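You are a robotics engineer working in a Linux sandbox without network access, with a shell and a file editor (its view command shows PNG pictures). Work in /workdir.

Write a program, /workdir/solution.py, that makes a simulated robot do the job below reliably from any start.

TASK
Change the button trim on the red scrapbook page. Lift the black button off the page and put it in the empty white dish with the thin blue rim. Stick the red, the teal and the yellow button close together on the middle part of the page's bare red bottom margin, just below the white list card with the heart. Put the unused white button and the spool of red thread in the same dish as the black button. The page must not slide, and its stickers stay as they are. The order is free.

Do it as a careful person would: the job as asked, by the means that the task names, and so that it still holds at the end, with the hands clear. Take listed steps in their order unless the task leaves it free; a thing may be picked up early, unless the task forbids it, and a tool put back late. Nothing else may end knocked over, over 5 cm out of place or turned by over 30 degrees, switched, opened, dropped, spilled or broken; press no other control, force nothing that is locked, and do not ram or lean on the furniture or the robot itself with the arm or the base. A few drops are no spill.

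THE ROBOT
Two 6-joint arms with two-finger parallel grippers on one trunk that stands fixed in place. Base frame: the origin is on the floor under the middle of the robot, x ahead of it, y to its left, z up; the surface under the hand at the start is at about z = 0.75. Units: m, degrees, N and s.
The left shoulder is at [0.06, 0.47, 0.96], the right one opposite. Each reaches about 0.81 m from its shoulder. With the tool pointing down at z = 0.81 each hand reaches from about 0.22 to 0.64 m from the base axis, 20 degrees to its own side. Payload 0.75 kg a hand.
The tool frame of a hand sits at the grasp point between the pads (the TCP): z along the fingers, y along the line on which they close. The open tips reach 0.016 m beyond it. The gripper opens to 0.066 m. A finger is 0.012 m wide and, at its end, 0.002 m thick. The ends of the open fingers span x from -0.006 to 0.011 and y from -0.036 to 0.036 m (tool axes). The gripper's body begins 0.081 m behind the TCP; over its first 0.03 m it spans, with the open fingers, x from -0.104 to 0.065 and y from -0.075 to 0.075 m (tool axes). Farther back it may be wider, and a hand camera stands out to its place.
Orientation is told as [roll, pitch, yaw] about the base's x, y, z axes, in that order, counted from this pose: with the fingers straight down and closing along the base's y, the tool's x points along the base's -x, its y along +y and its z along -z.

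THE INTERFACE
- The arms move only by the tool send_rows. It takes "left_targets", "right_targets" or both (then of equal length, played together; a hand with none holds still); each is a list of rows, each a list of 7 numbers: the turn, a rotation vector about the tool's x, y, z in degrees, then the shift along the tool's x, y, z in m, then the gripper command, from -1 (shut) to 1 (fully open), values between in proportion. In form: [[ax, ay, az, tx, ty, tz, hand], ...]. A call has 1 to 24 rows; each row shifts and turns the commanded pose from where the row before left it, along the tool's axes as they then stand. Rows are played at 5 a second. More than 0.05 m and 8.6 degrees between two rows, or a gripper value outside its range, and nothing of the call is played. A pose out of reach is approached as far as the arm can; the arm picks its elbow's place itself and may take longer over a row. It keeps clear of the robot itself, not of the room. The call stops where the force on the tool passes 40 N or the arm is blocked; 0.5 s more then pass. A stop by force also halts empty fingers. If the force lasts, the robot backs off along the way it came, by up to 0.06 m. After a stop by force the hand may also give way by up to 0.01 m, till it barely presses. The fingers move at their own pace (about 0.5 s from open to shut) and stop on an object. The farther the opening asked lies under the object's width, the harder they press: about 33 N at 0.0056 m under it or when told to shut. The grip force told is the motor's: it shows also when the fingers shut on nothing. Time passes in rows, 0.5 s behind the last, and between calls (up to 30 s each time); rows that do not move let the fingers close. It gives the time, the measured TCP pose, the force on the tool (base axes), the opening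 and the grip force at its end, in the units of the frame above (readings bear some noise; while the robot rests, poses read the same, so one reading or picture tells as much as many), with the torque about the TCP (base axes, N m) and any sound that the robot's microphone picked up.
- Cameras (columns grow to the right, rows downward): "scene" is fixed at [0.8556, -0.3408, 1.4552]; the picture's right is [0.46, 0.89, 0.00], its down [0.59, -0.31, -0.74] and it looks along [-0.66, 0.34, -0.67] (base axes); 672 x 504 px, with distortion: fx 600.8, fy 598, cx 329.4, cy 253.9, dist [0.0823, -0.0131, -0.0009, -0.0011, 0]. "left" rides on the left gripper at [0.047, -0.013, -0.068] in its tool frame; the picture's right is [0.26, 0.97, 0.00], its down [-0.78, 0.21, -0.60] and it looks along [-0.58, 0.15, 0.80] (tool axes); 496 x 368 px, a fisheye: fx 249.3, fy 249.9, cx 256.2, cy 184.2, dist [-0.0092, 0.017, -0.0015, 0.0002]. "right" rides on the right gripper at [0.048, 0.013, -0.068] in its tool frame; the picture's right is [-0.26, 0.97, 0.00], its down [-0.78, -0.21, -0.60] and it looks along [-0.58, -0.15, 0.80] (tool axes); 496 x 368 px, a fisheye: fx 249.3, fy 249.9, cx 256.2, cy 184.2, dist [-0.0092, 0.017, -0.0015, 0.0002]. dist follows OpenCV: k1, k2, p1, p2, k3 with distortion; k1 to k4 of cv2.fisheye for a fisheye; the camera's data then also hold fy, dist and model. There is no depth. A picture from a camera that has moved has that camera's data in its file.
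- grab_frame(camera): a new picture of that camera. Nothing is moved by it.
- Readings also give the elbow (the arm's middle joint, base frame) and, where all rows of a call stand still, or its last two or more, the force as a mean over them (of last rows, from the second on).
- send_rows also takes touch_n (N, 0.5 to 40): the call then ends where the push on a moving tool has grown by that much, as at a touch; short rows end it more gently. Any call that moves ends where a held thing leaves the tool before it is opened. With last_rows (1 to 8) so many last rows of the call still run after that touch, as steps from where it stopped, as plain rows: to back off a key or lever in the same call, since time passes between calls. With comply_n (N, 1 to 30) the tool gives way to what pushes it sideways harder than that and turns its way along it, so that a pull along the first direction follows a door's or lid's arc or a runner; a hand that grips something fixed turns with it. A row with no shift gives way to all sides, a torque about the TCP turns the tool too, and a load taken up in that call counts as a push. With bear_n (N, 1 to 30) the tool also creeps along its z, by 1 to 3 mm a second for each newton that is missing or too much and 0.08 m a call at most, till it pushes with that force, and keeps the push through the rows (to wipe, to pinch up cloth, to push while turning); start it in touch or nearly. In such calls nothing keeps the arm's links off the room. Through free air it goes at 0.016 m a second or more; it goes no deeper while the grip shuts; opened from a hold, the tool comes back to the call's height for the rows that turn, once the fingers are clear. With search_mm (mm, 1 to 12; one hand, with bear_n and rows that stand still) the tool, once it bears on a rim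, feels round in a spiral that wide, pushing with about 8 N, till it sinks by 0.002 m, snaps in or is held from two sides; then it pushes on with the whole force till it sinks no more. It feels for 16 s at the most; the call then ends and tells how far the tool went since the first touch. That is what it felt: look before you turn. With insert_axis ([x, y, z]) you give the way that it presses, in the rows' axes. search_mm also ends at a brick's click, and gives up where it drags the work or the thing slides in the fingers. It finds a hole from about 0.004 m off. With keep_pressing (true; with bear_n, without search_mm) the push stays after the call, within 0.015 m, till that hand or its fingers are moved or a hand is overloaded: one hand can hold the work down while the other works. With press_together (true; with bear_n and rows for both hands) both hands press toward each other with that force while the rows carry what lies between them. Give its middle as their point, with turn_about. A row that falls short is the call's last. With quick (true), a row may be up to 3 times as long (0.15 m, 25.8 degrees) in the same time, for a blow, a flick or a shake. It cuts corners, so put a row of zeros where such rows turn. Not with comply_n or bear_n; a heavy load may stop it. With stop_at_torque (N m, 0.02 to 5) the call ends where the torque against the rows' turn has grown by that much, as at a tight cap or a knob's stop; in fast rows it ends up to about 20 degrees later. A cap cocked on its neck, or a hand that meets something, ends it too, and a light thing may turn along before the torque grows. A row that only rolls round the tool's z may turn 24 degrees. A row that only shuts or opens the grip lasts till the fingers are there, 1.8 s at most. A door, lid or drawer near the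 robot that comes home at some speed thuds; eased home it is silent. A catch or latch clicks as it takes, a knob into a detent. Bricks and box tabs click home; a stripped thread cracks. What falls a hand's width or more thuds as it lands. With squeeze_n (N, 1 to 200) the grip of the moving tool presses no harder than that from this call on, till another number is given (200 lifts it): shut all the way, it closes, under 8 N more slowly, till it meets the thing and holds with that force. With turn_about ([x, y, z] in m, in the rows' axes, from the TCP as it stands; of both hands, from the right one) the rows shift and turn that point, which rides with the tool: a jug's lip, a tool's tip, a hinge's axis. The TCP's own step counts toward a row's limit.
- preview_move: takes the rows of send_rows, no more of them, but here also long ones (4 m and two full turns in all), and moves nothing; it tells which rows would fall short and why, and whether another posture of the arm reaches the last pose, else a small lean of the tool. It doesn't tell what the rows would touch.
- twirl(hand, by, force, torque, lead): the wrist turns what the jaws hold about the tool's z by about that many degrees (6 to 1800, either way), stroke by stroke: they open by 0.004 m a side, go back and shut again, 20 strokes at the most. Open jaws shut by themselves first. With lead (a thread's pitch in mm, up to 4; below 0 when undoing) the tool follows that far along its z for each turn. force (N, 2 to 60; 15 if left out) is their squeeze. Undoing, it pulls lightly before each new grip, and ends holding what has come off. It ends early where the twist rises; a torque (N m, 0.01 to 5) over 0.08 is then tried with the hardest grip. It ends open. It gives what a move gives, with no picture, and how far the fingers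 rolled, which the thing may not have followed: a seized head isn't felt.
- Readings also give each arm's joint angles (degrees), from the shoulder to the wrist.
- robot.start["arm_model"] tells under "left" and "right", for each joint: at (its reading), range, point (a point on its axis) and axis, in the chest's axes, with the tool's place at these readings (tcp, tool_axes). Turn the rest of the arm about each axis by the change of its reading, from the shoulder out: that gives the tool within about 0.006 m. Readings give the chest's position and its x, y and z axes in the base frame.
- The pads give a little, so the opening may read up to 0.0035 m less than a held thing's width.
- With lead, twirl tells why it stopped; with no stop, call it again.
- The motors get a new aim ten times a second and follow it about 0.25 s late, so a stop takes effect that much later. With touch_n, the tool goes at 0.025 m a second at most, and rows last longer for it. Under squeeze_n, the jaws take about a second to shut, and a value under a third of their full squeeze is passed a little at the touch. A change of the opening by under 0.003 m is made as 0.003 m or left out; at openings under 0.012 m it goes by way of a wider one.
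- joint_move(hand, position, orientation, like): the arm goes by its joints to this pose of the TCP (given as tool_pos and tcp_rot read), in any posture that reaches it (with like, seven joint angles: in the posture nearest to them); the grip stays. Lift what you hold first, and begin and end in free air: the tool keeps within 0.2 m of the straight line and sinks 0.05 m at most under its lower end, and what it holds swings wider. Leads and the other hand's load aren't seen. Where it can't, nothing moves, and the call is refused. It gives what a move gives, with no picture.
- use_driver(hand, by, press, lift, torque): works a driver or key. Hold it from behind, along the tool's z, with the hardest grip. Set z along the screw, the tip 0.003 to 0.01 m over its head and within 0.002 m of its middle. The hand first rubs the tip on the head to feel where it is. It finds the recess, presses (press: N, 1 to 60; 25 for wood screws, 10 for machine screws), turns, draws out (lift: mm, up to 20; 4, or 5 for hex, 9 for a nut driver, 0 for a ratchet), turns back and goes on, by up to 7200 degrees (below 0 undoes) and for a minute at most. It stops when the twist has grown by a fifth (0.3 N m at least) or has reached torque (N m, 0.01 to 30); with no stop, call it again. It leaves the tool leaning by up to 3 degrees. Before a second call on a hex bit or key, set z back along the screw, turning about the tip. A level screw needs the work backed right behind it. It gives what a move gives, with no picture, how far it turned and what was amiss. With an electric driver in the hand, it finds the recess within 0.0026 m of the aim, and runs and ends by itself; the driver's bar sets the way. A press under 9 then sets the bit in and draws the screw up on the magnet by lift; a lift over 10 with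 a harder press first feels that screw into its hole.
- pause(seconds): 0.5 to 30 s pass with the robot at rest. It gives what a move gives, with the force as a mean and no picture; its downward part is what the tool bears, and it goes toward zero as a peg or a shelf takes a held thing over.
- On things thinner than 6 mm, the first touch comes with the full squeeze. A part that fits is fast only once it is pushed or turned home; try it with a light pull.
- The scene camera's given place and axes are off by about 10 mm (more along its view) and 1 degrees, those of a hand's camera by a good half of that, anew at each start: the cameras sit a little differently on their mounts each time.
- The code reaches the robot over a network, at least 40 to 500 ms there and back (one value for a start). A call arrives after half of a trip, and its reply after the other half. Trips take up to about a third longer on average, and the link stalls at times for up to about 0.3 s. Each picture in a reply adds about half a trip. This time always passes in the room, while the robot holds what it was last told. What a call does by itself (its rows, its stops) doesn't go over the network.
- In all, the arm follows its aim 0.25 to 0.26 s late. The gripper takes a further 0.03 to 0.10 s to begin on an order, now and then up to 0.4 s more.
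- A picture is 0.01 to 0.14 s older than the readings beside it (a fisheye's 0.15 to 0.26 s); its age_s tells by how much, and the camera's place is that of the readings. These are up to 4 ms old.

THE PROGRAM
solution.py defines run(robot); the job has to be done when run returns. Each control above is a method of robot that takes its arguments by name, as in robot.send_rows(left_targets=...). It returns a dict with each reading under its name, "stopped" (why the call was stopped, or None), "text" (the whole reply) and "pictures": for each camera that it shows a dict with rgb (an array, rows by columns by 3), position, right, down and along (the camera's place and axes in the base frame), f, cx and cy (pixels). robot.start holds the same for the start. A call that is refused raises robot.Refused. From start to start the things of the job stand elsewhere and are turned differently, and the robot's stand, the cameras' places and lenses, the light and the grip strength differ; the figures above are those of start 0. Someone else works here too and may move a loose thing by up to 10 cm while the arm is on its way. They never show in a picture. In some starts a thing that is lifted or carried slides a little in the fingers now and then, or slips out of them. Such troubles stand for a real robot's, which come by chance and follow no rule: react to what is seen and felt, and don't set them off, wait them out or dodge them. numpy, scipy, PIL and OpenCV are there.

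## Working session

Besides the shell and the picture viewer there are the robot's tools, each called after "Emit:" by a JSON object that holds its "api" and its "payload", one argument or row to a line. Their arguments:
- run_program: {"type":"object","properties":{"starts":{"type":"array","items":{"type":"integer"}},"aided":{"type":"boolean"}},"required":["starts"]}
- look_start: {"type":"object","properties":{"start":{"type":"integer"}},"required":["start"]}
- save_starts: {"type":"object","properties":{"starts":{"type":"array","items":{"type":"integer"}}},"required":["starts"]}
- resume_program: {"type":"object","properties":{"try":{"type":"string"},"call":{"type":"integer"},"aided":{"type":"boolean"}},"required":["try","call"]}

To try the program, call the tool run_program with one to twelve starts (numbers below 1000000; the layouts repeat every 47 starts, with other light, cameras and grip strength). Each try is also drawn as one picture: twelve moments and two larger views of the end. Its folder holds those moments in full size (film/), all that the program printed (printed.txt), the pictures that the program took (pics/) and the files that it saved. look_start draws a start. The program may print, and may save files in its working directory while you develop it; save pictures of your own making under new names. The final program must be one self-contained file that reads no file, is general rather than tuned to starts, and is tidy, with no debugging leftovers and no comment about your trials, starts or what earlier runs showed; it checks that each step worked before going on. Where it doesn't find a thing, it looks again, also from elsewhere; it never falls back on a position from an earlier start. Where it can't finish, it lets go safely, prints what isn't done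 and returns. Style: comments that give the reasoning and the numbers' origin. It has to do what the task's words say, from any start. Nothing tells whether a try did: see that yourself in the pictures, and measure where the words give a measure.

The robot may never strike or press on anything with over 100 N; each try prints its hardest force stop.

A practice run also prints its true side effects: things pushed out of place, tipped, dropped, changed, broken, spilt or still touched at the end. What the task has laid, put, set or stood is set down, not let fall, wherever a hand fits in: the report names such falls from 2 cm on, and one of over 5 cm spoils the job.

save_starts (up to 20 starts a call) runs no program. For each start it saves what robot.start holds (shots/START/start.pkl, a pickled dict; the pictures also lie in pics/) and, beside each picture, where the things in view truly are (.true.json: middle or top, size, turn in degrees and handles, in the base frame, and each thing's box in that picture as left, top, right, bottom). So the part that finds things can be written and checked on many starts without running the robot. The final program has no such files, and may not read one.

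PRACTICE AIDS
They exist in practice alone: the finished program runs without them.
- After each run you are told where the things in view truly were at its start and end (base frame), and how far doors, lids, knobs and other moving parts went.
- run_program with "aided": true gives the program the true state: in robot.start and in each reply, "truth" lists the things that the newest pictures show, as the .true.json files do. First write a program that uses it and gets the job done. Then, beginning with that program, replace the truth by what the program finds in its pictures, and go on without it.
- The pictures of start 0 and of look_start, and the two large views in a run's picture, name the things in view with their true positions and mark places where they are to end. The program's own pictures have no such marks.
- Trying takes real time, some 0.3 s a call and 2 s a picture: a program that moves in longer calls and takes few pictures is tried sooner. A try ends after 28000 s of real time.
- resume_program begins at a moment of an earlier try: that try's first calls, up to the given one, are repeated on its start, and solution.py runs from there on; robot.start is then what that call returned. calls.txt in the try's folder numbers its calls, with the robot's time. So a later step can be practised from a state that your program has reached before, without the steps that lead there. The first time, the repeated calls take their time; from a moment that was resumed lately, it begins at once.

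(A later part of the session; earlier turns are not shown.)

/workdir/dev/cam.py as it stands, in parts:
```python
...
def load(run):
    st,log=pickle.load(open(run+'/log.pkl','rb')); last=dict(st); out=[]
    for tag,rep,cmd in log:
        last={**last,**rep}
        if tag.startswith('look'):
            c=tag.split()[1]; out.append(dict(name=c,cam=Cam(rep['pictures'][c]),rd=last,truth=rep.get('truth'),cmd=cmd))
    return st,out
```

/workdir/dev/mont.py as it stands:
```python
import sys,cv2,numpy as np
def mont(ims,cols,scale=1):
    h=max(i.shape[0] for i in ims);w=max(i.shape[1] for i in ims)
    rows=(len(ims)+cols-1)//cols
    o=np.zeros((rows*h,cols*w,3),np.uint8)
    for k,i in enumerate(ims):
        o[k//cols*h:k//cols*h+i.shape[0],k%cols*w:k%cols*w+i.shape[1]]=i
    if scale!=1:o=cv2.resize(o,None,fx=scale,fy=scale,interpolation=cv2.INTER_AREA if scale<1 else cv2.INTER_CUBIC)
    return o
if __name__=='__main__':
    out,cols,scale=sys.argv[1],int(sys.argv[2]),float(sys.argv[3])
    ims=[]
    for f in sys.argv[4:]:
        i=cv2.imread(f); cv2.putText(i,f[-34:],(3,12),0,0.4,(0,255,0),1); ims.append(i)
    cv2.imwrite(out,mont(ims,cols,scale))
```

```bash
cd /workdir && cat dev/dbg.py dev/expbase.py dev/exp2.py dev/replay.py
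```

```text
# ---- development wrapper
import pickle as _pk, sys as _sys
np.set_printoptions(precision=2,suppress=True,linewidth=220)
class _Rec:
    def __init__(s,r): s._r=r; s.start=r.start; s.Refused=r.Refused; s.log=[]
    def __getattr__(s,n):
        def f(**k):
            rep=getattr(s._r,n)(**k); s.log.append((n,k,rep)); return rep
        return f
_run=run
def run(robot):
    rec=_Rec(robot); out=_sys.stdout; _sys.stdout=open('out.txt','w')
    try: _run(rec)
    finally:
        _sys.stdout.close(); _sys.stdout=out; _pk.dump((robot.start,rec.log),open('log.pkl','wb'))
class Pg:
    def __init__(s,mg,yaw): s.yaw=yaw; s.middle=np.array(mg[:2])+turn(2,yaw)[:2,:2]@[0.013,0.130]
    def covers(s,xy,m): return (abs((xy-s.middle)@turn(2,s.yaw)[:2,:2])<0.1525+m).all(-1)
def ring(view,xy,r,z,half=0.02):
    for st,h in((0.001,half),(0.0002,0.001)):
        g=Grid(xy,h,st); d=unit(np.arange(0,360,10)); P=g.xy[:,:,None]
        a,va=view.colours(at(P+(r-0.0012)*d,z)); b,vb=view.colours(at(P+(r+0.0012)*d,z))
        sc=(np.sqrt(np.linalg.norm(a-b,axis=-1))*(va&vb)).sum(-1)/np.maximum((va&vb).sum(-1),24)
        xy=g.xy[np.unravel_index(sc.argmax(),sc.shape)]
    return xy
def setup(robot):
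    T=robot.start['truth']; mg=[t for t in T if 'margin' in t['name']][0]; page=Pg(mg['top'],mg['yaw'])
    arms={h:Arm(robot,h) for h in('left','right')}; sc=SceneCamera(robot.start['pictures']['scene']); cal=Calibration([*arms.values(),sc])
    def park(a): a.sweep(a.joints(np.array([0.3,0.42*a.outward,1.0]),leaning(-70*a.outward,10)))
    for a in arms.values(): park(a)
    cal.add(View(robot.grab_frame(camera='scene')['pictures']['scene'],sc),page)
    for h in ('right','left'):
        a=arms[h]; vs=[]; m=np.array(mg['top'][:2]); b=bearing(m-a.chain.shoulder[:2]); o=a.outward
        for back,side,z,off,tilt in[(0.2,-0.05,1.0,30,20),(0.1,0.1,0.93,50,25),(0.06,0.08,0.83,20,30),(0.06,-0.03,0.83,45,30),(0.1,-0.08,0.92,20,30)]:
            p=at(m-back*unit(b)+side*o*unit(b+90),z); print(a.sweep(a.joints(p,leaning(b-o*off,tilt)),rests=3),a.q); vs.append(a.look())
        cal.fingers[a]=find_fingers(vs)
        for v in vs: v.place(); v.valid=v.usable_pixels(); cal.add(v,page)
        if h=='right': park(a)
    cal.solve(); print([o.errors for o in cal.owners],len(cal.pairs))
    return arms,page,[t['centre'] for t in T if 'button' in t['name']],park
def rep(a,tag,goal=None):
    c=a.pose(a.command)[0]
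    print('%-8s'%tag,'tip',np.round((a.tip-(0 if goal is None else goal))*1e3,1),'cmd-tip',np.round((c-a.tip)*1e3,1),'lag',a.command-a.q,'F',a.force,'gap',a.gap)
_sift=cv2.SIFT_create()
def feat(v,B):
    g=Grid(B,0.12,0.0004); im,ok=g.picture(v,0.751); k,d=_sift.detectAndCompute(im.mean(2).astype(np.uint8),cv2.erode(ok.astype(np.uint8),np.ones((21,21)))); return np.array([p.pt[::-1] for p in k])*0.4-120,d
def moved(v0,v1,B):
    a,b=feat(v0,B),feat(v1,B); M=np.array([(m.queryIdx,m.trainIdx) for m,n in cv2.BFMatcher().knnMatch(a[1],b[1],k=2) if m.distance<0.7*n.distance])
    A,inl=cv2.estimateAffinePartial2D(a[0][M[:,0]],b[0][M[:,1]],ransacReprojThreshold=1.0); return A[:,2]
def hover(a,xy,R,z):
    a.sweep(a.joints(at(a.tip,max(0.84,a.tip[2])),a.pose()[1])) if a.tip[2]<0.81 else None
    a.sweep(a.joints(at(xy,0.84),R),rests=0); a.sweep(a.joints(at(xy,z),R),step=0.012,rests=2)
def down(a,xy,R,z,tag):
    a.shift_joints(a.joints(at(xy,z+0.012),R)-a.q,step=0.006); rep(a,tag,at(xy,z))
    for h in (0.008,0.005,0.003):
        a.nudge(at(xy,z+min(h,a.tip[2]-z))); rep(a,tag,at(xy,z))
    for i in range(5):
        if a.tip[2]<z+0.0006: break
        a.nudge(at(xy,max(z,a.tip[2]-0.001))); rep(a,tag,at(xy,z))
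def pick(a,xy,R,r,z,tag):
    a.opening=2*r+0.009; hover(a,xy,R,z+0.03); xy=ring(a.look(),xy,r,z+0.003); down(a,xy,R,z,tag); v0=a.look()
    a.opening=0; a.play([],rests=1,squeeze_n=20); a.play([],rests=2); rep(a,'shut',at(xy,z)); v1=a.look()
    a.raise_command(0.045,step=0.015); rep(a,'lifted',at(xy,z)); v2=a.look()
    return xy,v0,v1,v2
def place(a,xy,R,r,z,press,tag):
    hover(a,xy,R,z+0.03); down(a,xy,R,z,tag); v0=a.look(); tot=0
    for i in range(press): a.raise_command(-0.002,rests=1); rep(a,'press',at(xy,z))
    if press>2: a.play([],rests=8); rep(a,'held',at(xy,z))
    v1=a.look(); a.raise_command(0.002*press+0.012,step=0.01); rep(a,'unload',at(xy,z)); v2=a.look()
    a.opening=2*r+0.006; a.play([],rests=1); rep(a,'open',at(xy,z)); v3=a.look(); a.raise_command(0.035,step=0.015); rep(a,'lifted',at(xy,z)); v4=a.look()
    print('page',[moved(v0,v,xy) for v in (v1,v2,v3,v4)])
def push(a,xy,R,r,z,tag):
    # one open finger shoves the button sideways by shutting
    a.opening=0.06; side=R[:2,1]; c=xy+side*(0.03-r-0.004); hover(a,c,R,z+0.03); v0=a.look(); b0=ring(v0,xy,r,z+0.003,0.008); c=b0+side*(0.03-r-0.004); down(a,c,R,z,tag); v0=a.look()
    a.opening=0.044; a.play([],rests=4); v1=a.look(); a.opening=0.06; a.play([],rests=2); a.raise_command(0.045,step=0.015)
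    print('PUSH',tag,'button',(ring(v1,xy,r,z+0.003,0.008)-ring(v0,xy,r,z+0.003,0.008))*1e3,'page',moved(v0,v1,xy))
def run(robot):
    arms,page,B,park=setup(robot); a=arms['left']; 
    R=leaning(-3,37); hover(a,B[0],R,0.785); xy=ring(a.look(),np.array(B[0][:2]),0.0115,0.756); off=xy-B[0][:2]
    push(a,xy,R,0.0115,0.7545,'black'); xy=ring(a.look(),xy,0.0115,0.756); off=xy-B[0][:2]
    xy,v0,v1,v2=pick(a,xy,R,0.0115,0.754,'black'); print('page',moved(v0,v1,xy),moved(v0,v2,xy))
    place(a,np.array([0.46,0.09]),R,0.0115,0.753,1,'black')
    m=np.array([0.518,0.004])+off; R=leaning(-80,32)
    pick(a,np.array(B[2][:2])+off,R,0.0115,0.7522,'teal'); place(a,m+[0,-0.03],R,0.0115,0.753,1,'teal')
    pick(a,np.array(B[3][:2])+off,R,0.014,0.7522,'yellow'); place(a,m+[0,0.03],R,0.014,0.753,5,'yellow')
    push(a,m+[0,-0.03],R,0.0115,0.753,'teal'); push(a,m+[0,0.03],R,0.014,0.753,'yellow')
    a.sweep(a.joints(at(m,0.86),R)); a.look()
import sys,pickle,re; sys.path.insert(0,'dev')
import glob
exec(''.join(open(f).read()+'\n' for f in sorted(glob.glob('src/*.py'))))
np.set_printoptions(precision=2,suppress=True,linewidth=200)
def views(run,errs=None):
    st,log=pickle.load(open(run+'/log.pkl','rb'))
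    class R: start=st
    own={h:Arm(R,h) for h in('left','right')}; own['scene']=SceneCamera(st['pictures']['scene']); out=[]
    if errs is not None:
        for o,e in zip(own.values(),errs): o.errors=np.array(e)
    for i,(n,k,rep) in enumerate(log):
        if 'left_tool_pos' in rep: own['left'].read(rep); own['right'].read(rep)
        if n=='grab_frame':
            c=k['camera']; a=own[c]; v=View(rep['pictures'][c],a,*(() if c=='scene' else (a.q.copy(),a.gap))); v.name=c; v.call=i+1; out.append(v)
    return st,own,out
```

```bash
cd /workdir && tail -n +12 runs/007_start0/out.txt | grep -v ^None | sed 's/  */ /g' | cut -c1-200
```

```text
black tip [-1.4 0.4 9.1] cmd-tip [-1.7 -0.7 -4.4] lag [-0.18 -0.17 0.56 0.44 -0.58 -0.39] F [-5.7 6.3 5.4] gap 0.0598
black tip [ 0.1 -1.3 9.6] cmd-tip [ 0.1 2.9 -6. ] lag [ 0.12 -0.33 0.45 0.38 -0.31 -0.06] F [ 3.6 -5.6 4.3] gap 0.0598
black tip [-0.2 0.9 2.6] cmd-tip [ 0.2 2.1 -3.6] lag [ 0.11 0.07 0.87 0.41 -0.64 -0.08] F [-13.7 14.4 5.2] gap 0.0598
black tip [ 0.2 -1.3 -0.3] cmd-tip [0.7 1.7 0.1] lag [ 0.09 0.37 0.85 0.5 -0.46 -0.36] F [ 0.4 -1.4 2.5] gap 0.0598
PUSH black button [ 0. -6.] page [-0.4 -5.6]
black tip [ 1.2 0.5 13.1] cmd-tip [-0.8 1.7 -8.7] lag [ 0.02 -1.14 -0.84 -0.15 0.48 0.02] F [-19.5 20.7 6.5] gap 0.0318
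black tip [ 0.7 -0.7 8.2] cmd-tip [-3.5 0.2 -8.9] lag [-0.17 -0.66 0.15 -0.16 -0.11 0.05] F [-16.8 19.4 4.4] gap 0.0318
black tip [ 0.5 -0.8 6.2] cmd-tip [ -4. 1.1 -10.1] lag [-0.14 -0.69 0.25 -0.26 -0.04 0.1 ] F [-8.4 12.2 5.8] gap 0.0318
black tip [-0.2 0.7 1.9] cmd-tip [-4. 0.4 -9. ] lag [-0.13 -0.44 0.59 -0.28 -0.41 0.12] F [-21.4 24. 5.5] gap 0.0318
black tip [ 0.7 -2.6 2. ] cmd-tip [-4.1 1.2 -9.6] lag [-0.12 -0.46 0.64 -0.24 -0.29 0.11] F [ 5.3 -5.7 2.7] gap 0.0318
black tip [-1.6 1.1 -0.5] cmd-tip [-3.2 1.5 -8.3] lag [-0.11 -0.43 0.52 0.01 -0.17 0.03] F [-8.3 9.2 3.8] gap 0.0318
shut tip [-1.8 1.2 -0.1] cmd-tip [-3.1 1.4 -8.6] lag [-0.1 -0.44 0.64 0.14 -0.37 -0.17] F [-20.7 23.9 4.8] gap 0.022
lifted tip [ 1.6 -2.1 13.2] cmd-tip [ 2. -5. 23.3] lag [-0.09 2.33 0.62 -0.22 -0.12 0.22] F [ 10.7 -12.2 -9.2] gap 0.022
page [0.15 0.06] [0.47 0.18]
black tip [ 0.4 0.3 11.9] cmd-tip [-2. -0.6 -8. ] lag [-0.14 -1.09 -0.67 -0.93 0.17 0.83] F [-7.5 9.5 6.3] gap 0.022
black tip [-0.4 -0.1 7.3] cmd-tip [ 0.3 1.5 -7.3] lag [ 0.25 -0.95 -0.54 -0.86 -0.07 0.87] F [-8.2 9.7 6.1] gap 0.022
black tip [-0.3 0.2 4.4] cmd-tip [ 0.6 1.4 -6.7] lag [ 0.35 -0.82 -0.48 -1.03 -0.3 1.09] F [-10.6 11.7 6.7] gap 0.022
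black tip [1.2 0.1 4. ] cmd-tip [-0.6 1.3 -7.7] lag [ 0.18 -0.93 -0.44 -0.9 -0.13 1.07] F [-11.4 13. 7.8] gap 0.022
black tip [0.8 0.6 3.5] cmd-tip [-2.8 0.9 -8.1] lag [-0.19 -0.95 -0.29 -0.44 0.23 0.53] F [-7.7 13.4 4.5] gap 0.022
black tip [1.3 0.4 4. ] cmd-tip [-4.1 0.9 -9.5] lag [-0.2 -1.06 -0.39 -1.26 0.24 1.14] F [-3.3 4.1 6.4] gap 0.022
black tip [ 0.6 -0.9 3.8] cmd-tip [ -4.6 1.8 -10.3] lag [-0.22 -1.07 -0.24 -1.19 0.3 1.27] F [-0.8 2.3 5.6] gap 0.022
black tip [-1.8 0.8 0.6] cmd-tip [-2.9 1.1 -8.1] lag [-0.18 -0.93 -0.21 -0.35 0.17 0.52] F [-5.5 10.2 4.6] gap 0.022
press tip [-1.7 1.2 -1.1] cmd-tip [-3.4 1.2 -8.4] lag [-0.21 -0.95 -0.24 -0.58 0.26 0.86] F [-4.8 7.2 6.2] gap 0.022
unload tip [-2. 1.7 -0.9] cmd-tip [ 0.1 -3.6 5.4] lag [-0.13 0.54 -0.18 -0.52 -0.09 0.53] F [-0.9 3.4 -2.3] gap 0.022
open tip [-0.8 -0.7 0.3] cmd-tip [-1.1 -1.3 4.1] lag [-0.11 0.52 -0.17 -1.39 0.4 1.34] F [ 7.7 -11.8 -4. ] gap 0.029
lifted tip [ 3. -5.9 24.5] cmd-tip [ 2. -5.7 15.4] lag [-0.05 1.58 -0.18 -0.64 -0.17 0.8 ] F [ 3.7 -3.3 -9.9] gap 0.029
page [array([0.16, 0.12]), array([0.1 , 0.01]), array([ 0.09, -0.09]), array([ 0.2 , -0.14])]
teal tip [ 0.6 0.2 10.3] cmd-tip [-4.5 5.5 -8.8] lag [ 0.24 -0.84 0.25 1.39 0.11 -1.43] F [-2. -1.1 5.9] gap 0.0318
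teal tip [-0.6 -0.4 9. ] cmd-tip [-5.2 4.4 -9.7] lag [-0.08 -0.93 0.22 1.64 -0.23 -1.66] F [-0.1 0.7 4.5] gap 0.0318
teal tip [-0.6 0.1 5.1] cmd-tip [-4.6 4.4 -9.8] lag [-0.07 -0.97 0.21 1.44 -0.35 -1.11] F [-0.9 1. 6.9] gap 0.0318
teal tip [ 0.1 -0.3 2.6] cmd-tip [-4.8 4.6 -9.3] lag [ 0.03 -0.93 0.16 1.63 -0.08 -1.47] F [-1.6 1.7 6.5] gap 0.0318
teal tip [ 0.3 -0.3 2.4] cmd-tip [ -5.4 4.9 -10. ] lag [ 0.02 -1. 0.21 1.64 -0.09 -1.49] F [0.5 1. 5.5] gap 0.0318
teal tip [-0.4 0.1 1. ] cmd-tip [-5. 4.7 -9.7] lag [ 0.02 -0.99 0.15 1.71 -0.06 -1.63] F [-0.1 0.5 5. ] gap 0.0318
teal tip [ 0.1 0.6 -0.9] cmd-tip [-5.1 4.1 -8.8] lag [-0.07 -0.85 0.13 1.91 -0.06 -1.8 ] F [-1.3 2.2 5. ] gap 0.0318
shut tip [-0.4 1.4 -1.4] cmd-tip [-4.6 3.4 -8.3] lag [ 0. -0.91 0.02 1.44 0.15 -1.1 ] F [-1.4 4.2 9. ] gap 0.022
lifted tip [ 9.2 -3.6 27.1] cmd-tip [ 3.2 -0.7 8.7] lag [ 0.01 1.1 -0.2 1.27 0.11 -1. ] F [ 5.5 -3.4 -10.3] gap 0.022
teal tip [-1.6 0.5 6.9] cmd-tip [-3.2 1.1 -7.9] lag [-0.09 -0.51 0.35 -0.1 -0.11 -0.04] F [-27.5 20.9 5.5] gap 0.022
teal tip [ 0.4 -0.3 6.9] cmd-tip [-3.7 1.4 -7.9] lag [-0.09 -0.55 0.18 -0.05 0.23 -0.07] F [-5.8 6.5 3.8] gap 0.022
teal tip [ 0.4 -0.5 6.7] cmd-tip [-4.1 1.9 -9.6] lag [-0.06 -0.72 0.13 -0.08 0.32 0.03] F [ 3.6 -2.6 3.6] gap 0.022
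teal tip [-0.6 0.9 1.5] cmd-tip [-3.5 1.1 -8.1] lag [-0.05 -0.71 -0.05 -0.21 0.31 0.11] F [-26.9 22.2 6. ] gap 0.022
teal tip [0.2 0.5 0.7] cmd-tip [-4. 0.3 -8.3] lag [-0.17 -0.46 0.56 -0.3 -0.36 0.24] F [-24.4 21.4 4.9] gap 0.022
teal tip [ 1.7 -0.9 1.6] cmd-tip [-4.1 0.5 -9.3] lag [-0.21 -0.45 0.75 -0.21 -0.59 0.14] F [-8.1 6.9 5.5] gap 0.022
teal tip [-0.9 -0.6 -0.9] cmd-tip [-4.9 1.7 -8. ] lag [-0.15 -0.54 0.11 0.16 0.59 -0.34] F [ 2.8 -1.3 2.1] gap 0.022
press tip [-1.4 -0.4 -1.2] cmd-tip [-4.8 2. -9.7] lag [-0.06 -0.7 0.19 -0.21 0.41 0.17] F [-18.3 15.5 5.1] gap 0.022
unload tip [-1.9 -0.3 -1. ] cmd-tip [-1. -1.1 4. ] lag [-0.06 0.49 0.28 -0.24 0.14 0.15] F [11.8 -8.7 -3. ] gap 0.022
open tip [-1.9 -0.3 -1. ] cmd-tip [-1. -1.1 4. ] lag [-0.06 0.49 0.28 -0.24 0.14 0.15] F [-5.2 4.3 -1. ] gap 0.029
lifted tip [ 1.4 -4.2 16.6] cmd-tip [ 2.9 -3.6 21.7] lag [-0. 1.94 0.21 -0.2 0.2 -0.15] F [ 24.6 -21. -8.3] gap 0.029
page [array([0.01, 0.11]), array([-1.06, 0.48]), array([-1.07, 0.49]), array([-1.13, 0.26])]
yellow tip [ 0.5 1.5 12.6] cmd-tip [ -4.6 5.5 -12.1] lag [ 0.08 -0.91 0.52 -0.5 0.26 0.04] F [ 3.3 -4.4 5. ] gap 0.0367
yellow tip [-0.9 0.9 7.4] cmd-tip [ -5.8 3.4 -11.5] lag [-0.28 -0.9 0.48 -0.12 -0.14 -0.28] F [ 2.3 -0.6 5.1] gap 0.0367
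yellow tip [ 0.2 -0.3 4.4] cmd-tip [ -6. 3.7 -10.9] lag [-0.2 -0.83 0.44 -0.22 0.19 -0.2 ] F [ 1.9 -0.6 5.4] gap 0.0367
yellow tip [-0.3 -0. 2.8] cmd-tip [ -5.9 3.9 -10.8] lag [-0.2 -0.83 0.33 0.21 0.35 -0.57] F [ 4.3 -4.3 5. ] gap 0.0367
yellow tip [-0.8 0.5 1.3] cmd-tip [ -4.9 3.5 -10.3] lag [-0.17 -0.85 0.22 0.29 0.27 -0.68] F [ 1.2 -1. 5.1] gap 0.0367
yellow tip [ 1. 0.6 -0.2] cmd-tip [-6.2 2.8 -9.8] lag [-0.23 -0.8 0.25 -0.23 0.38 -0.13] F [1.7 0.5 4.1] gap 0.0367
shut tip [ 0.6 0.6 -0.4] cmd-tip [-5.8 2.7 -9.6] lag [-0.18 -0.8 0.26 -0.49 0.34 0.16] F [-5.2 6.7 5.4] gap 0.0269
lifted tip [ 3.5 -5.5 19.7] cmd-tip [ 0.3 -3.4 15.5] lag [-0.06 1.68 0.25 -0.42 0.33 -0.09] F [ 6.6 -8.5 -9.7] gap 0.0269
yellow tip [-4.2 1.8 5.4] cmd-tip [ -2.6 4.6 -10.2] lag [ 0.1 -0.52 0.77 0.23 -0.43 -0.11] F [-8.3 5.7 5.4] gap 0.0269
yellow tip [0.2 0. 6.7] cmd-tip [ -5.2 2.2 -11.5] lag [-0.25 -0.69 0.62 0.43 -0.34 -0.44] F [ 3.1 -1.3 4.8] gap 0.0269
yellow tip [ 0.1 -0.4 5.6] cmd-tip [ -5.1 2.9 -12.1] lag [-0.2 -0.72 0.65 0.45 -0.32 -0.53] F [0.2 1.1 5.3] gap 0.0269
yellow tip [ 0.1 -0.1 3.5] cmd-tip [ -5.2 3. -12.6] lag [-0.12 -0.91 0.36 0.37 0.08 -0.13] F [ 6.2 -2.1 3.9] gap 0.0269
yellow tip [ 0.1 -0.1 3.2] cmd-tip [ -5.5 3.3 -13.3] lag [-0.1 -1.01 0.26 0.36 0.25 -0.14] F [ 6.7 -3.3 3.9] gap 0.0269
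yellow tip [-0. -0.2 2.1] cmd-tip [ -5.7 3.5 -13.2] lag [-0.09 -1. 0.24 0.44 0.36 -0.25] F [ 4.6 -2.4 5.3] gap 0.0269
yellow tip [-1. 0.8 -0.4] cmd-tip [ -5. 2.8 -11.8] lag [-0.11 -1.02 -0.11 0.62 0.6 -0.64] F [ 6. -2.8 4.4] gap 0.0269
press tip [-1.5 0.9 -1. ] cmd-tip [ -5.1 3.1 -13.2] lag [-0.04 -1.2 -0.16 0.35 0.62 -0.07] F [-14.9 9.9 7.3] gap 0.0269
press tip [-1.4 0.8 -1. ] cmd-tip [ -5.8 3.6 -15.1] lag [-0.05 -1.33 -0.04 0.35 0.51 -0.13] F [-9.3 6.7 9.4] gap 0.0269
press tip [-1.3 0.5 -1. ] cmd-tip [ -6.4 4.4 -17.1] lag [-0.07 -1.49 -0.09 0.67 0.62 -0.6 ] F [1.4 0.1 9. ] gap 0.0269
press tip [-1.3 0.6 -1. ] cmd-tip [ -7. 4.7 -19.1] lag [-0.07 -1.72 -0.19 0.67 0.73 -0.36] F [-12.9 8.7 9. ] gap 0.0269
press tip [-1.2 0.5 -1. ] cmd-tip [ -7.7 5.2 -21.1] lag [-0.06 -1.88 -0.13 0.65 0.71 -0.33] F [-12.6 9.6 10.3] gap 0.0269
held tip [-1.2 0.5 -1.2] cmd-tip [ -7.6 5.2 -20.9] lag [-0.11 -1.79 0.03 0.71 0.48 -0.46] F [-12. 7.9 10.5] gap 0.0269
unload tip [-1.3 0.4 -1.1] cmd-tip [-1.5 0.7 0.8] lag [-0.05 0.24 0.2 0.33 0.32 -0.07] F [-4.7 2.7 0. ] gap 0.0269
open tip [-2.1 0.9 -1.1] cmd-tip [-0.7 0.2 0.9] lag [-0.11 0.27 0.29 0.35 -0.1 -0.43] F [-5.2 2.3 -0.2] gap 0.0339
lifted tip [ 2. -1.9 15.6] cmd-tip [ 3.6 -3.3 19.4] lag [-0.09 1.89 0.25 0.18 -0.14 -0.21] F [13.2 -8.6 -8.4] gap 0.0339
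page [array([ 0.03, -0.59]), array([ 0. , -0.61]), array([-0.66, -0.16]), array([-0.74, -0.17])]
teal tip [-1.4 0.5 7.1] cmd-tip [ -3.8 1.3 -10.4] lag [-0.08 -0.91 -0. -0.21 0.11 0.1 ] F [-17.3 14.9 4.9] gap 0.0598
teal tip [-1.5 0.2 7.1] cmd-tip [ -2.4 1.1 -10.5] lag [-0.08 -0.95 -0.02 -0.09 -0.27 0. ] F [-11.3 11. 5.5] gap 0.0598
teal tip [ 0.5 -0.7 4.7] cmd-tip [ -3. 1.7 -10.2] lag [-0.06 -0.85 0.08 -0.07 -0.05 0.06] F [-8.6 8.2 6.7] gap 0.0598
teal tip [-0.2 -0.9 3.4] cmd-tip [ -4.7 3.1 -11.2] lag [-0.04 -0.96 -0.17 0.2 0.84 -0.13] F [ 5.2 -4.4 3.3] gap 0.0598
teal tip [0.6 0.8 2.9] cmd-tip [ -3.2 3.8 -11.6] lag [ 0.07 -1.05 -0.27 0.25 0.72 -0.41] F [-5. 4. 4.5] gap 0.0598
teal tip [-0.3 1.5 -0.8] cmd-tip [-3.5 -0.4 -8.2] lag [-0.3 -0.83 -0.28 0.35 0.07 -0.44] F [-19.5 17. 6.2] gap 0.0598
PUSH teal button [-4. -1.6] page [-4.06 -1.36]
yellow tip [ 0.5 0.8 12.7] cmd-tip [ -5.8 2. -12.8] lag [-0.29 -0.95 0.33 0.56 -0.05 -0.95] F [ 4.4 -1.6 5.3] gap 0.0605
yellow tip [-0.2 -0.6 8.4] cmd-tip [ -5.7 2.7 -13.2] lag [-0.17 -1.14 -0.04 0.63 0.52 -0.85] F [ 3.8 -2.2 4.4] gap 0.0605
yellow tip [-1.3 0.7 3.2] cmd-tip [ -4.6 2. -11.3] lag [-0.17 -0.95 0.09 0.38 0.09 -0.64] F [-8.9 7.4 5.2] gap 0.0605
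yellow tip [0.2 0.5 1.7] cmd-tip [-3. 1.1 -9.6] lag [-0.12 -0.85 0.12 -0.04 -0.28 0.13] F [-11. 9.9 5.1] gap 0.0605
yellow tip [-0.2 0.7 0.1] cmd-tip [-2.8 0.4 -9. ] lag [-0.18 -0.82 0.1 -0.04 -0.41 0.17] F [-13.3 10.5 6.7] gap 0.0605
PUSH yellow button [0.6 2.6] page [0.09 0.07]
```

```bash
cd /workdir && ls runs/007_start0 runs/007_start0/pics | head -120; cat runs/007_start0/printed.txt | head -30; grep -n -i "stop" runs/007_start0/calls.txt | head; head -12 runs/007_start0/out.txt | cut -c1-250; cat shots/0/pics/*scene*.true.json 2>/dev/null | head -c 3000; ls shots/0 shots/0/pics
```

```text
runs/007_start0:
calls.txt
film
film.png
log.pkl
out.txt
pics
printed.txt
solution.py

runs/007_start0/pics:
000_left.json
000_left.png
000_right.json
000_right.png
000_scene.json
000_scene.png
004_scene.json
004_scene.png
006_right.json
006_right.png
009_right.json
009_right.png
011_right.json
011_right.png
013_right.json
013_right.png
016_right.json
016_right.png
020_left.json
020_left.png
023_left.json
023_left.png
025_left.json
025_left.png
027_left.json
027_left.png
030_left.json
030_left.png
037_left.json
037_left.png
042_left.json
042_left.png
048_left.json
048_left.png
050_left.json
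050_left.png
054_left.json
054_left.png
058_left.json
058_left.png
067_left.json
067_left.png
070_left.json
070_left.png
072_left.json
072_left.png
087_left.json
087_left.png
089_left.json
089_left.png
091_left.json
091_left.png
093_left.json
093_left.png
096_left.json
096_left.png
104_left.json
104_left.png
113_left.json
113_left.png
116_left.json
116_left.png
118_left.json
118_left.png
131_left.json
131_left.png
133_left.json
133_left.png
135_left.json
135_left.png
137_left.json
137_left.png
139_left.json
139_left.png
144_left.json
144_left.png
152_left.json
152_left.png
155_left.json
155_left.png
157_left.json
157_left.png
170_left.json
170_left.png
177_left.json
177_left.png
179_left.json
179_left.png
181_left.json
181_left.png
184_left.json
184_left.png
188_left.json
188_left.png
196_left.json
196_left.png
198_left.json
198_left.png
205_left.json
205_left.png
211_left.json
211_left.png
213_left.json
213_left.png
218_left.json
218_left.png
None [ 47.86  71.57  80.2   10.51  64.16 148.57]
None [ 27.39  41.23  48.05  24.26  74.87 107.04]
None [ 32.5   38.02  62.84  25.23  41.9  130.88]
None [ 40.88  35.62  59.    29.98  50.27 114.21]
None [ 51.07  52.75  73.71  11.65  41.9  158.36]
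None [ -47.3    73.16   82.18  -10.43   63.59 -148.48]
None [ -26.57   42.89   50.58  -24.47   74.06 -106.17]
None [ -32.09   39.45   65.19  -25.42   40.55 -130.47]
None [ -40.45   36.71   60.78  -29.89   49.76 -113.72]
None [ -50.7    53.52   75.26  -11.28   41.31 -158.47]
[array([-1.1 , -0.29, -0.31,  4.11, -0.73, -2.49,  1.29,  1.61,  4.13, -0.27,  0.01,  0.58]), array([ 0.78, -0.73, -1.37, -1.3 , -0.65,  1.23, -5.43, -7.98,  2.2 ,  0.  , -0.89,  0.37]), array([ 9.16, 10.1 ,  1.56, -0.24,  0.36, -0.63])] 50
black    tip [-1.4  0.4  9.1] cmd-tip [-1.7 -0.7 -4.4] lag [-0.18 -0.17  0.56  0.44 -0.58 -0.39] F [-5.7  6.3  5.4] gap 0.0598
{"time_s": 0.0, "things": [{"name": "self-adhesive button", "centre": [0.571, 0.025, 0.754], "size": [0.023, 0.023, 0.005], "yaw": -70.0, "tilt": 0, "foot_top_z": [0.752, 0.757], "box": [466, 433, 484, 451]}, {"name": "bead dish", "centre": [0.249, -0.06, 0.762], "size": [0.11, 0.11, 0.024], "yaw": 92.0, "tilt": 0, "foot_top_z": [0.75, 0.774], "box": [269, 272, 339, 322]}, {"name": "self-adhesive button", "centre": [0.227, 0.207, 0.753], "size": [0.025, 0.025, 0.006], "yaw": -95.0, "tilt": 0, "foot_top_z": [0.75, 0.755], "box": [427, 240, 440, 251]}, {"name": "page bottom margin", "top": [0.518, 0.004, 0.75], "size": [0.11, 0.044], "yaw": -95.0}, {"name": "self-adhesive button", "centre": [0.415, 0.185, 0.753], "size": [0.023, 0.023, 0.006], "yaw": 90.0, "tilt": 0, "foot_top_z": [0.75, 0.755], "box": [485, 312, 500, 325]}, {"name": "self-adhesive button", "centre": [0.361, -0.026, 0.753], "size": [0.028, 0.028, 0.006], "yaw": -58.0, "tilt": 0, "foot_top_z": [0.75, 0.755], "box": [349, 337, 367, 353]}, {"name": "self-adhesive button", "centre": [0.349, -0.204, 0.753], "size": [0.03, 0.03, 0.006], "yaw": -113.0, "tilt": 0, "foot_top_z": [0.75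, 0.755], "box": [233, 376, 255, 396]}, {"name": "thread spool", "centre": [0.342, -0.28, 0.771], "size": [0.028, 0.028, 0.043], "yaw": 44.0, "tilt": 0, "foot_top_z": [0.75, 0.793], "box": [175, 379, 201, 415]}, {"name": "film strip paper", "centre": [0.543, 0.29, 0.75], "corners": [[0.57, 0.281, 0.75], [0.56, 0.313, 0.75], [0.516, 0.298, 0.75], [0.527, 0.266, 0.75]], "top_z": 0.75, "own_corners": [[0.516, 0.298, 0.75], [0.527, 0.266, 0.75], [0.57, 0.281, 0.75], [0.56, 0.313, 0.75]], "lies_open": 1.0, "box": [586, 340, 619, 368]}, {"name": "black paper offcut", "centre": [0.516, 0.336, 0.75], "corners": [[0.554, 0.325, 0.75], [0.526, 0.377, 0.75], [0.475, 0.342, 0.75], [0.508, 0.301, 0.75]], "top_z": 0.75, "own_corners": [[0.475, 0.342, 0.75], [0.508, 0.301, 0.75], [0.554, 0.325, 0.75], [0.526, 0.377, 0.75]], "lies_open": 1.0, "box": [594, 310, 630, 333]}, {"name": "paper camera", "centre": [0.543, 0.312, 0.752], "corners": [[0.572, 0.315, 0.753], [0.525, 0.334, 0.752], [0.514, 0.308, 0.752], [0.561, 0.289, 0.752]], "top_z": 0.753, "own_corners": [[0.525, 0.334, 0.752], [0.514, 0.308, 0.752], [0.561, 0.289, 0.752], [0.572, 0.315, 0.753]], "lies_open": 1.0, "box": [601, 333, 627, 360]}, {"name": "paper pennant", "centre": [0.546, 0.317, 0.752], "corners": [[0.564, 0.305, 0.753], [0.554, 0.331, 0.752], [0.533, 0.317, 0.752], [0.533, 0.315, 0.752]], "top_z": 0.753, "own_corners": [[0.533, 0.317, 0.752], [0.533, 0.315, 0.752], [0.564, 0.305, 0.753], [0.554, 0.331, 0.752]], "lies_open": 1.0, "box": [615, 341, 626, 355]}, {"name": "paper word strip", "centre": [0.51, 0.364, 0.751], "corners": [[0.512, 0.349, 0.751], [0.513, 0.378, 0.751], [0.508, 0.378, 0.751], [0.507, 0.35, 0.751]], "top_z": 0.751, "own_corners": [[0.508, 0.378, 0.751], [0.507, 0.35, 0.751], [0.512, 0.349, 0.751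], [0.513, 0.378, 0.751]], "lies_open"shots/0:
pics
start.pkl

shots/0/pics:
000_left.json
000_left.png
000_left.true.json
000_right.json
000_right.png
000_right.true.json
000_scene.json
000_scene.png
000_scene.true.json
```

View /workdir/runs/007_start0/film.png

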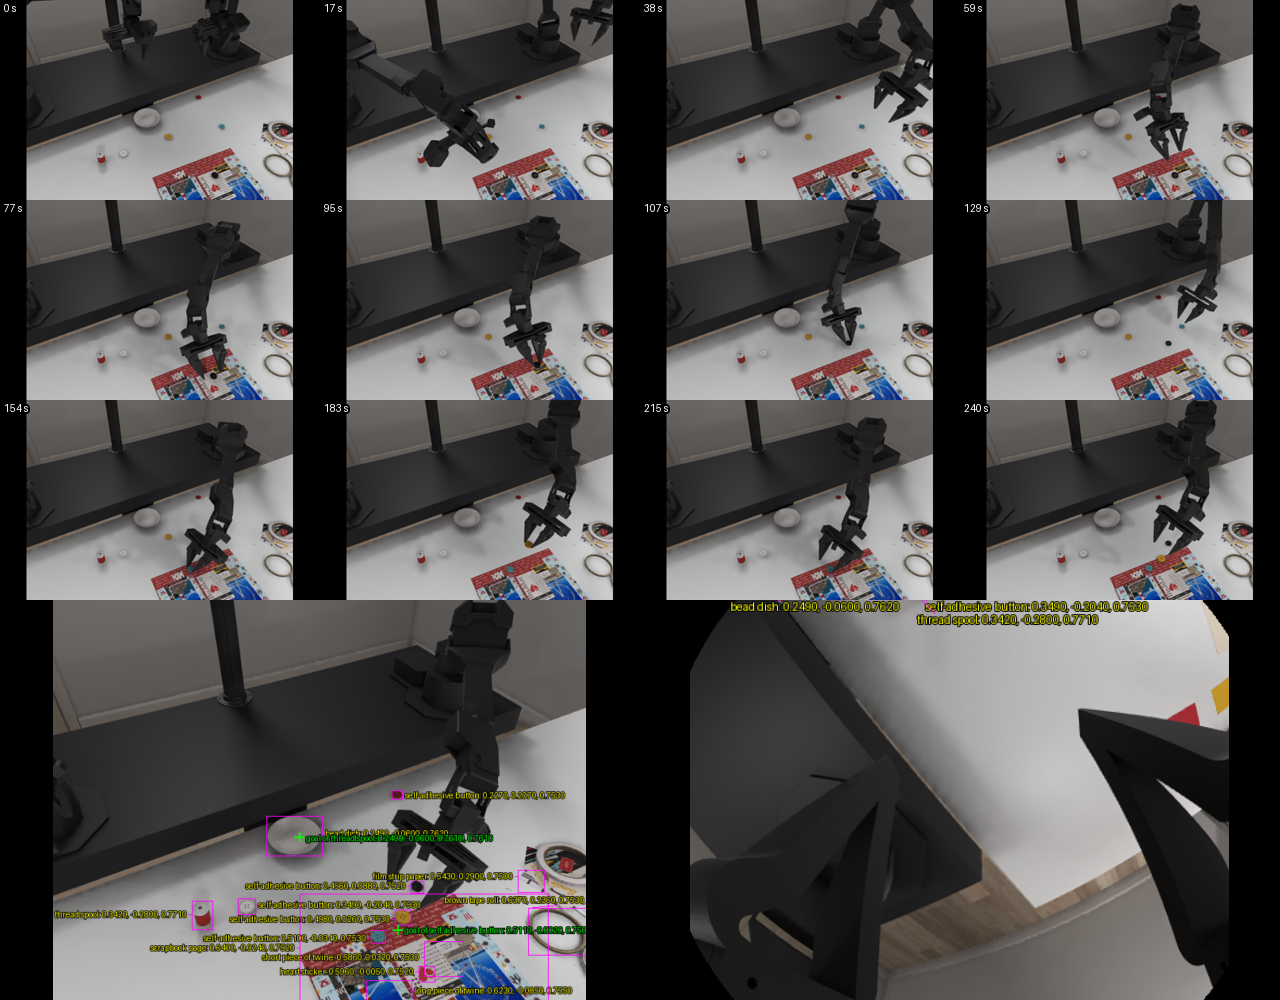

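```bash
cd /workdir && P=runs/007_start0/pics; python3 dev/mont.py dev/a.png 4 0.8 $P/{170,177,179,181,184,188,196,198,205,211,213,218}_left.png; python3 - <<'E'
import pickle
st,log=pickle.load(open('/workdir/runs/007_start0/log.pkl','rb'))
for i,(n,k,r) in enumerate(log):
    if r.get('stopped'): print(i+1,n,r['stopped'],r['left_ft_force'],r['left_tool_pos'],len(k.get('left_targets',[])), r['text'][:300])
E
```

```text
42 send_rows stopped in row 6 (left hand): the force on the tool passed its limit at 40 N (the readings are from after the stop); the commanded pose is now the measured one [-18.3, 21.1, 1.8] [0.5689, 0.0177, 0.7813] 6 time: 76.5
left_tool_pos: [0.5689, 0.0177, 0.7813]
left_tcp_rot: [2.4, 34.7, 178.5]
left_ft_force: [-18.3, 21.1, 1.8]
left_mean force: [16.61, -19.08, -9.64]
left_moment: [-0.16, -0.22, -0.15]
left_finger_gap: 0.0598
left_grip_force: 0.1
left_joint angles: [48.1, 68.2, 0.0, 35.4, -28.9, 52.9, -121.3
45 send_rows stopped in row 1 (left hand): the force on the tool passed its limit at 40 N (the readings are from after the stop); the commanded pose is now the measured one [-19.7, 21.6, -1.3] [0.5599, 0.0302, 0.8282] 1 time: 79.7
left_tool_pos: [0.5599, 0.0302, 0.8282]
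left_tcp_rot: [-0.2, 32.5, 176.9]
left_ft_force: [-19.7, 21.6, -1.3]
left_moment: [-0.15, -0.26, -0.15]
left_finger_gap: 0.0318
left_grip_force: 0.0
left_joint angles: [47.9, 60.9, 0.0, 40.0, -26.7, 57.9, -125.0]
left_elbow: [0.255, 0.254, 1.0541]
r
```

View /workdir/dev/a.png

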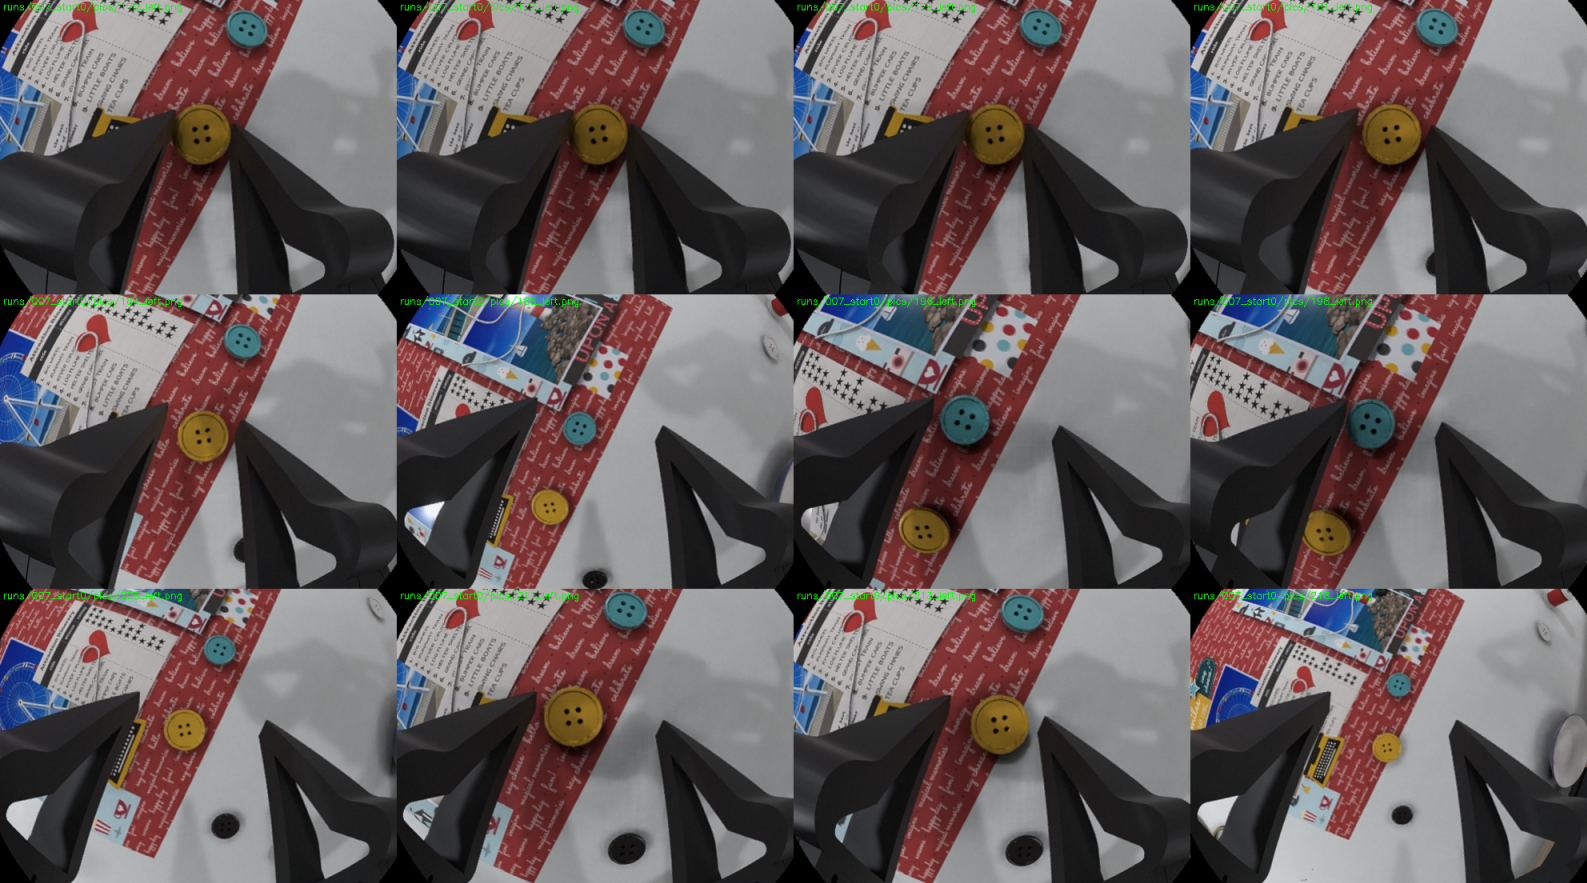

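```bash
cd /workdir && cat > dev/truth.py <<'E'
import json,glob,pickle,numpy as np
def truth(s):
    T={}; other=[]
    seen=[]
    for c in('scene','left','right'):
        for t in json.load(open(f'/workdir/shots/{s}/pics/000_{c}.true.json'))['things']:
            p=t.get('centre',t.get('top'))
            if (t['name'],p) in seen: continue
            seen.append((t['name'],p)); n=t['name']
            if n=='self-adhesive button':
                d=round(t['size'][0]*1000); k={25:'red',28:'yellow',30:'white'}.get(d) or ('black' if t['foot_top_z'][0]>0.751 else 'teal'); T[k]=t
            elif n=='bead dish': T['dish']=t
            elif n=='thread spool': T['spool']=t
            elif n=='page bottom margin': T['margin']=t
            elif n=='scrapbook page': T['page']=t
            else: other.append(t)
    return T,other
def P(t): return np.array(t.get('centre',t.get('top')))[:2]
E
python3 - <<'E'
import sys; sys.path.insert(0,'/workdir/dev')
from truth import *
L=np.array([0.06,0.47]);R=L*[1,-1]
names={}
for s in range(30):
    T,o=truth(s); row='%2d '%s
    for k in('margin','black','red','teal','yellow','white','spool','dish'):
        if k in T: p=P(T[k]); row+=' %s(%3d,%4d)%2d/%2d'%(k[0],p[0]*1e3,p[1]*1e3,np.linalg.norm(p-L)*100,np.linalg.norm(p-R)*100)
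        else: row+=' %s%15s'%(k[0],'-')
    print(row, T['margin']['yaw'] if 'margin' in T else '')
    for t in o:
        top=t.get('foot_top_z',[0,t.get('top_z',0)])[1]
        names.setdefault(t['name'],[]).append([*P(t),top,t.get('size',[0])[0]])
for n,v in names.items():
    v=np.array(v)
    if v[:,2].max()>0.757: print(n,len(v),v.min(0),v.max(0))
E
```

```text
 0  m(518,   4)65/65 b(571,  25)67/71 r(227, 207)31/69 t(415, 185)45/74 y(361, -26)58/53 w(349,-204)73/39 s(342,-280)80/34 d(249, -60)56/45 -95.0
 1  m(518,  55)61/69 b(571,  75)64/74 r(368, 252)37/78 t(384, 152)45/70 y(389,  13)56/58 w(389,-234)77/40 s(328,-124)65/43 d(291,  61)46/57 -95.0
 2  m(568, 155)59/80 b(621, 175)63/85 r(303, 302)29/80 t(420, 271)41/82 y(434, -49)63/56 w(411,-181)73/45 s(342, -65)60/49 d(423, 154)48/72 -95.0
 3  m(568,  54)65/72 b(621,  75)68/78 r(266, 163)36/66 t(478, 270)46/84 y(429,  41)56/63 w(402,-162)71/46 s(321,-178)69/39 d(378, 162)44/70 -95.0
 4  m(518,   4)65/65 b(571,  25)67/71 r(318, 192)37/71 t(430, 202)45/76 y(410,-113)67/49 w(401,-220)76/42 s(344,-284)80/33 d(335,  -2)54/54 -95.0
 5  m(618, 104)66/80 b(671, 125)70/85 r(316, 160)40/68 t(462, 212)47/79 y(519, -38)68/63 w(452,-149)73/50 s(351, -97)63/47 d(339,  46)50/58 -95.0
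 6  m(518, 104)58/73 b(571, 125)61/78 r(348, 351)31/87 t(373, 269)37/80 y(425,  92)52/67 w(412, -80)65/52 s(408,-168)72/46 d(306,   3)52/53 -95.0
 7  m(518,   5)65/65 b(571,  25)67/71 r(275, 160)37/66 t(409,  97)51/66 y(409,-115)68/49 w(367,-329)85/33 s(291,-236)74/32 d(262, -16)52/49 -95.0
 8  m(518, 104)58/73 b(571, 125)61/78 r(223, 310)22/79 t(286, 253)31/75 y(430,-142)71/49 w(381,-233)77/39 s(298,-144)65/40 d(312,  81)46/60 -95.0
 9  m(518, 105)58/73 b(571, 125)61/78 r(309, 236)34/74 t(357, 318)33/84 y(391,-150)70/46 w(398,-234)78/41 s(258,  -6)51/50 d(287, 122)41/63 -95.0
10  m(518, 104)58/73 b(571, 125)61/78 r(227, 264)26/75 t(328, 262)33/77 y(425, -34)62/56 w(361,-139)67/44 s(223, -92)58/41 d(358,  75)49/62 -95.0
11  m(468,  54)58/66 b(521,  75)60/71 r(277, 155)38/66 t(333, 255)34/77 y(360, -47)59/51 w(373,-125)67/46 s(318,-183)70/38 d(241,  37)46/53 -95.0
12  m(518,   4)65/65 b(571,  25)67/71 r(222, 147)36/63 t(407, 211)43/76 y(394,-174)72/44 w(324,-244)76/34 s(368,-112)65/47 d(335, 103)45/63 -95.0
13  m(518,  54)61/69 b(571,  75)64/74 r(216, 173)33/66 t(381, 137)46/68 y(394, -68)63/52 w(422,-192)75/45 s(210,-134)62/36 d(269,  61)45/57 -95.0
14  m(518, 104)58/73 b(571, 125)61/78 r(244, 151)36/64 t(404, 277)39/82 y(361, -47)59/51 w(427,-207)77/45 s(258,  14)49/52 d(375, 151)44/69 -95.0
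15  m(568,  54)65/72 b(621,  75)68/78 r(243, 189)33/68 t(329, 199)38/72 y(424, -62)64/54 w(382,-207)74/41 s(283,-163)67/37 d(314, -33)56/50 -95.0
16  m(518,   5)65/65 b(571,  25)67/71 r(337, 233)36/75 t(430, 161)48/73 y(357,-119)65/45 w(380,-199)74/41 s(222,-174)66/33 d(344, -13)56/53 -95.0
17  m(518,   5)65/65 b(571,  25)67/71 r(357, 196)40/72 t(427, 223)44/78 y(418,  -1)59/59 w(407,-103)66/50 s(223,-168)65/34 d(293, -27)54/50 -95.0
18  m(518,  55)61/69 b(571,  75)64/74 r(246,  98)41/59 t(419, 259)41/81 y(373, -69)62/50 w(360,-195)72/40 s(247, -34)53/47 d(352,  33)52/58 -95.0
19  m(581,-151)81/61 b(634,-173)86/64 r(433, 139)49/71 t(627,  63)69/77 y(396,-103)66/49 w(434,-168)73/48 s(274, -17)53/50 d(570, -20)70/68 -140.0
20  m(518, 104)58/73 b(571, 125)61/78 r(314, 274)32/78 t(357, 199)40/73 y(426,  58)55/64 w(335, -85)61/47 s(250, -34)53/47 d(309,  84)45/60 -95.0
21  m(518,  55)61/69 b(571,  75)64/74 r(347, 205)39/73 t(428, 282)41/83 y(401,  -6)58/57 w(381,-116)66/47 s(408,-170)72/45 d(271,  24)49/53 -95.0
22  m(568,  54)65/72 b(621,  75)68/78 r(310, 199)36/71 t(402, 143)47/70 y(382, -53)61/52 w(455,-189)76/48 s(315,-127)64/42 d(440,  48)56/64 -95.0
23  m(518,   5)65/65 b(571,  25)67/71 r(264, 196)34/69 t(311, 163)39/68 y(411,-108)67/50 w(365,-164)70/43 s(279,-261)76/30 d(297,   4)52/52 -95.0
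24  m(518,   4)65/65 b(571,  25)67/71 r(270, 259)29/75 t(398, 189)43/74 y(352,-136)67/44 w(385,-337)86/35 s(321,-259)77/33 d(284, -11)53/51 -95.0
25  m(518,   4)65/65 b(571,  25)67/71 r(337, 208)38/73 t(375, 154)44/69 y(354,-130)66/44 w(352,-188)71/40 s(285,-253)75/31 d(320,  35)50/56 -95.0
26  m(518,   4)65/65 b(571,  25)67/71 r(226, 206)31/69 t(412, 224)42/77 y(345, -79)61/48 w(403,-127)68/48 s(265,-152)65/37 d(297,  30)49/55 -95.0
27  m(518, 104)58/73 b(571, 125)61/78 r(320, 251)33/76 t(385, 328)35/86 y(395, -31)60/55 w(387,-202)74/42 s(248,-129)62/38 d(283, 111)42/62 -95.0
28  m(518,   4)65/65 b(571,  25)67/71 r(292, 182)36/69 t(422, 146)48/71 y(401,-116)67/49 w(430,-180)74/47 s(325,-200)72/37 d(283, -15)53/50 -95.0
29  m(468,  55)58/66 b(521,  75)60/71 r(266, 214)32/71 t(344, 241)36/76 y(372, -84)63/49 w(352,-196)72/40 s(199, -44)53/44 d(233,  68)43/56 -95.0
white tape roll 7 [0.495 0.368 0.763 0.107] [0.594 0.518 0.763 0.107]
```

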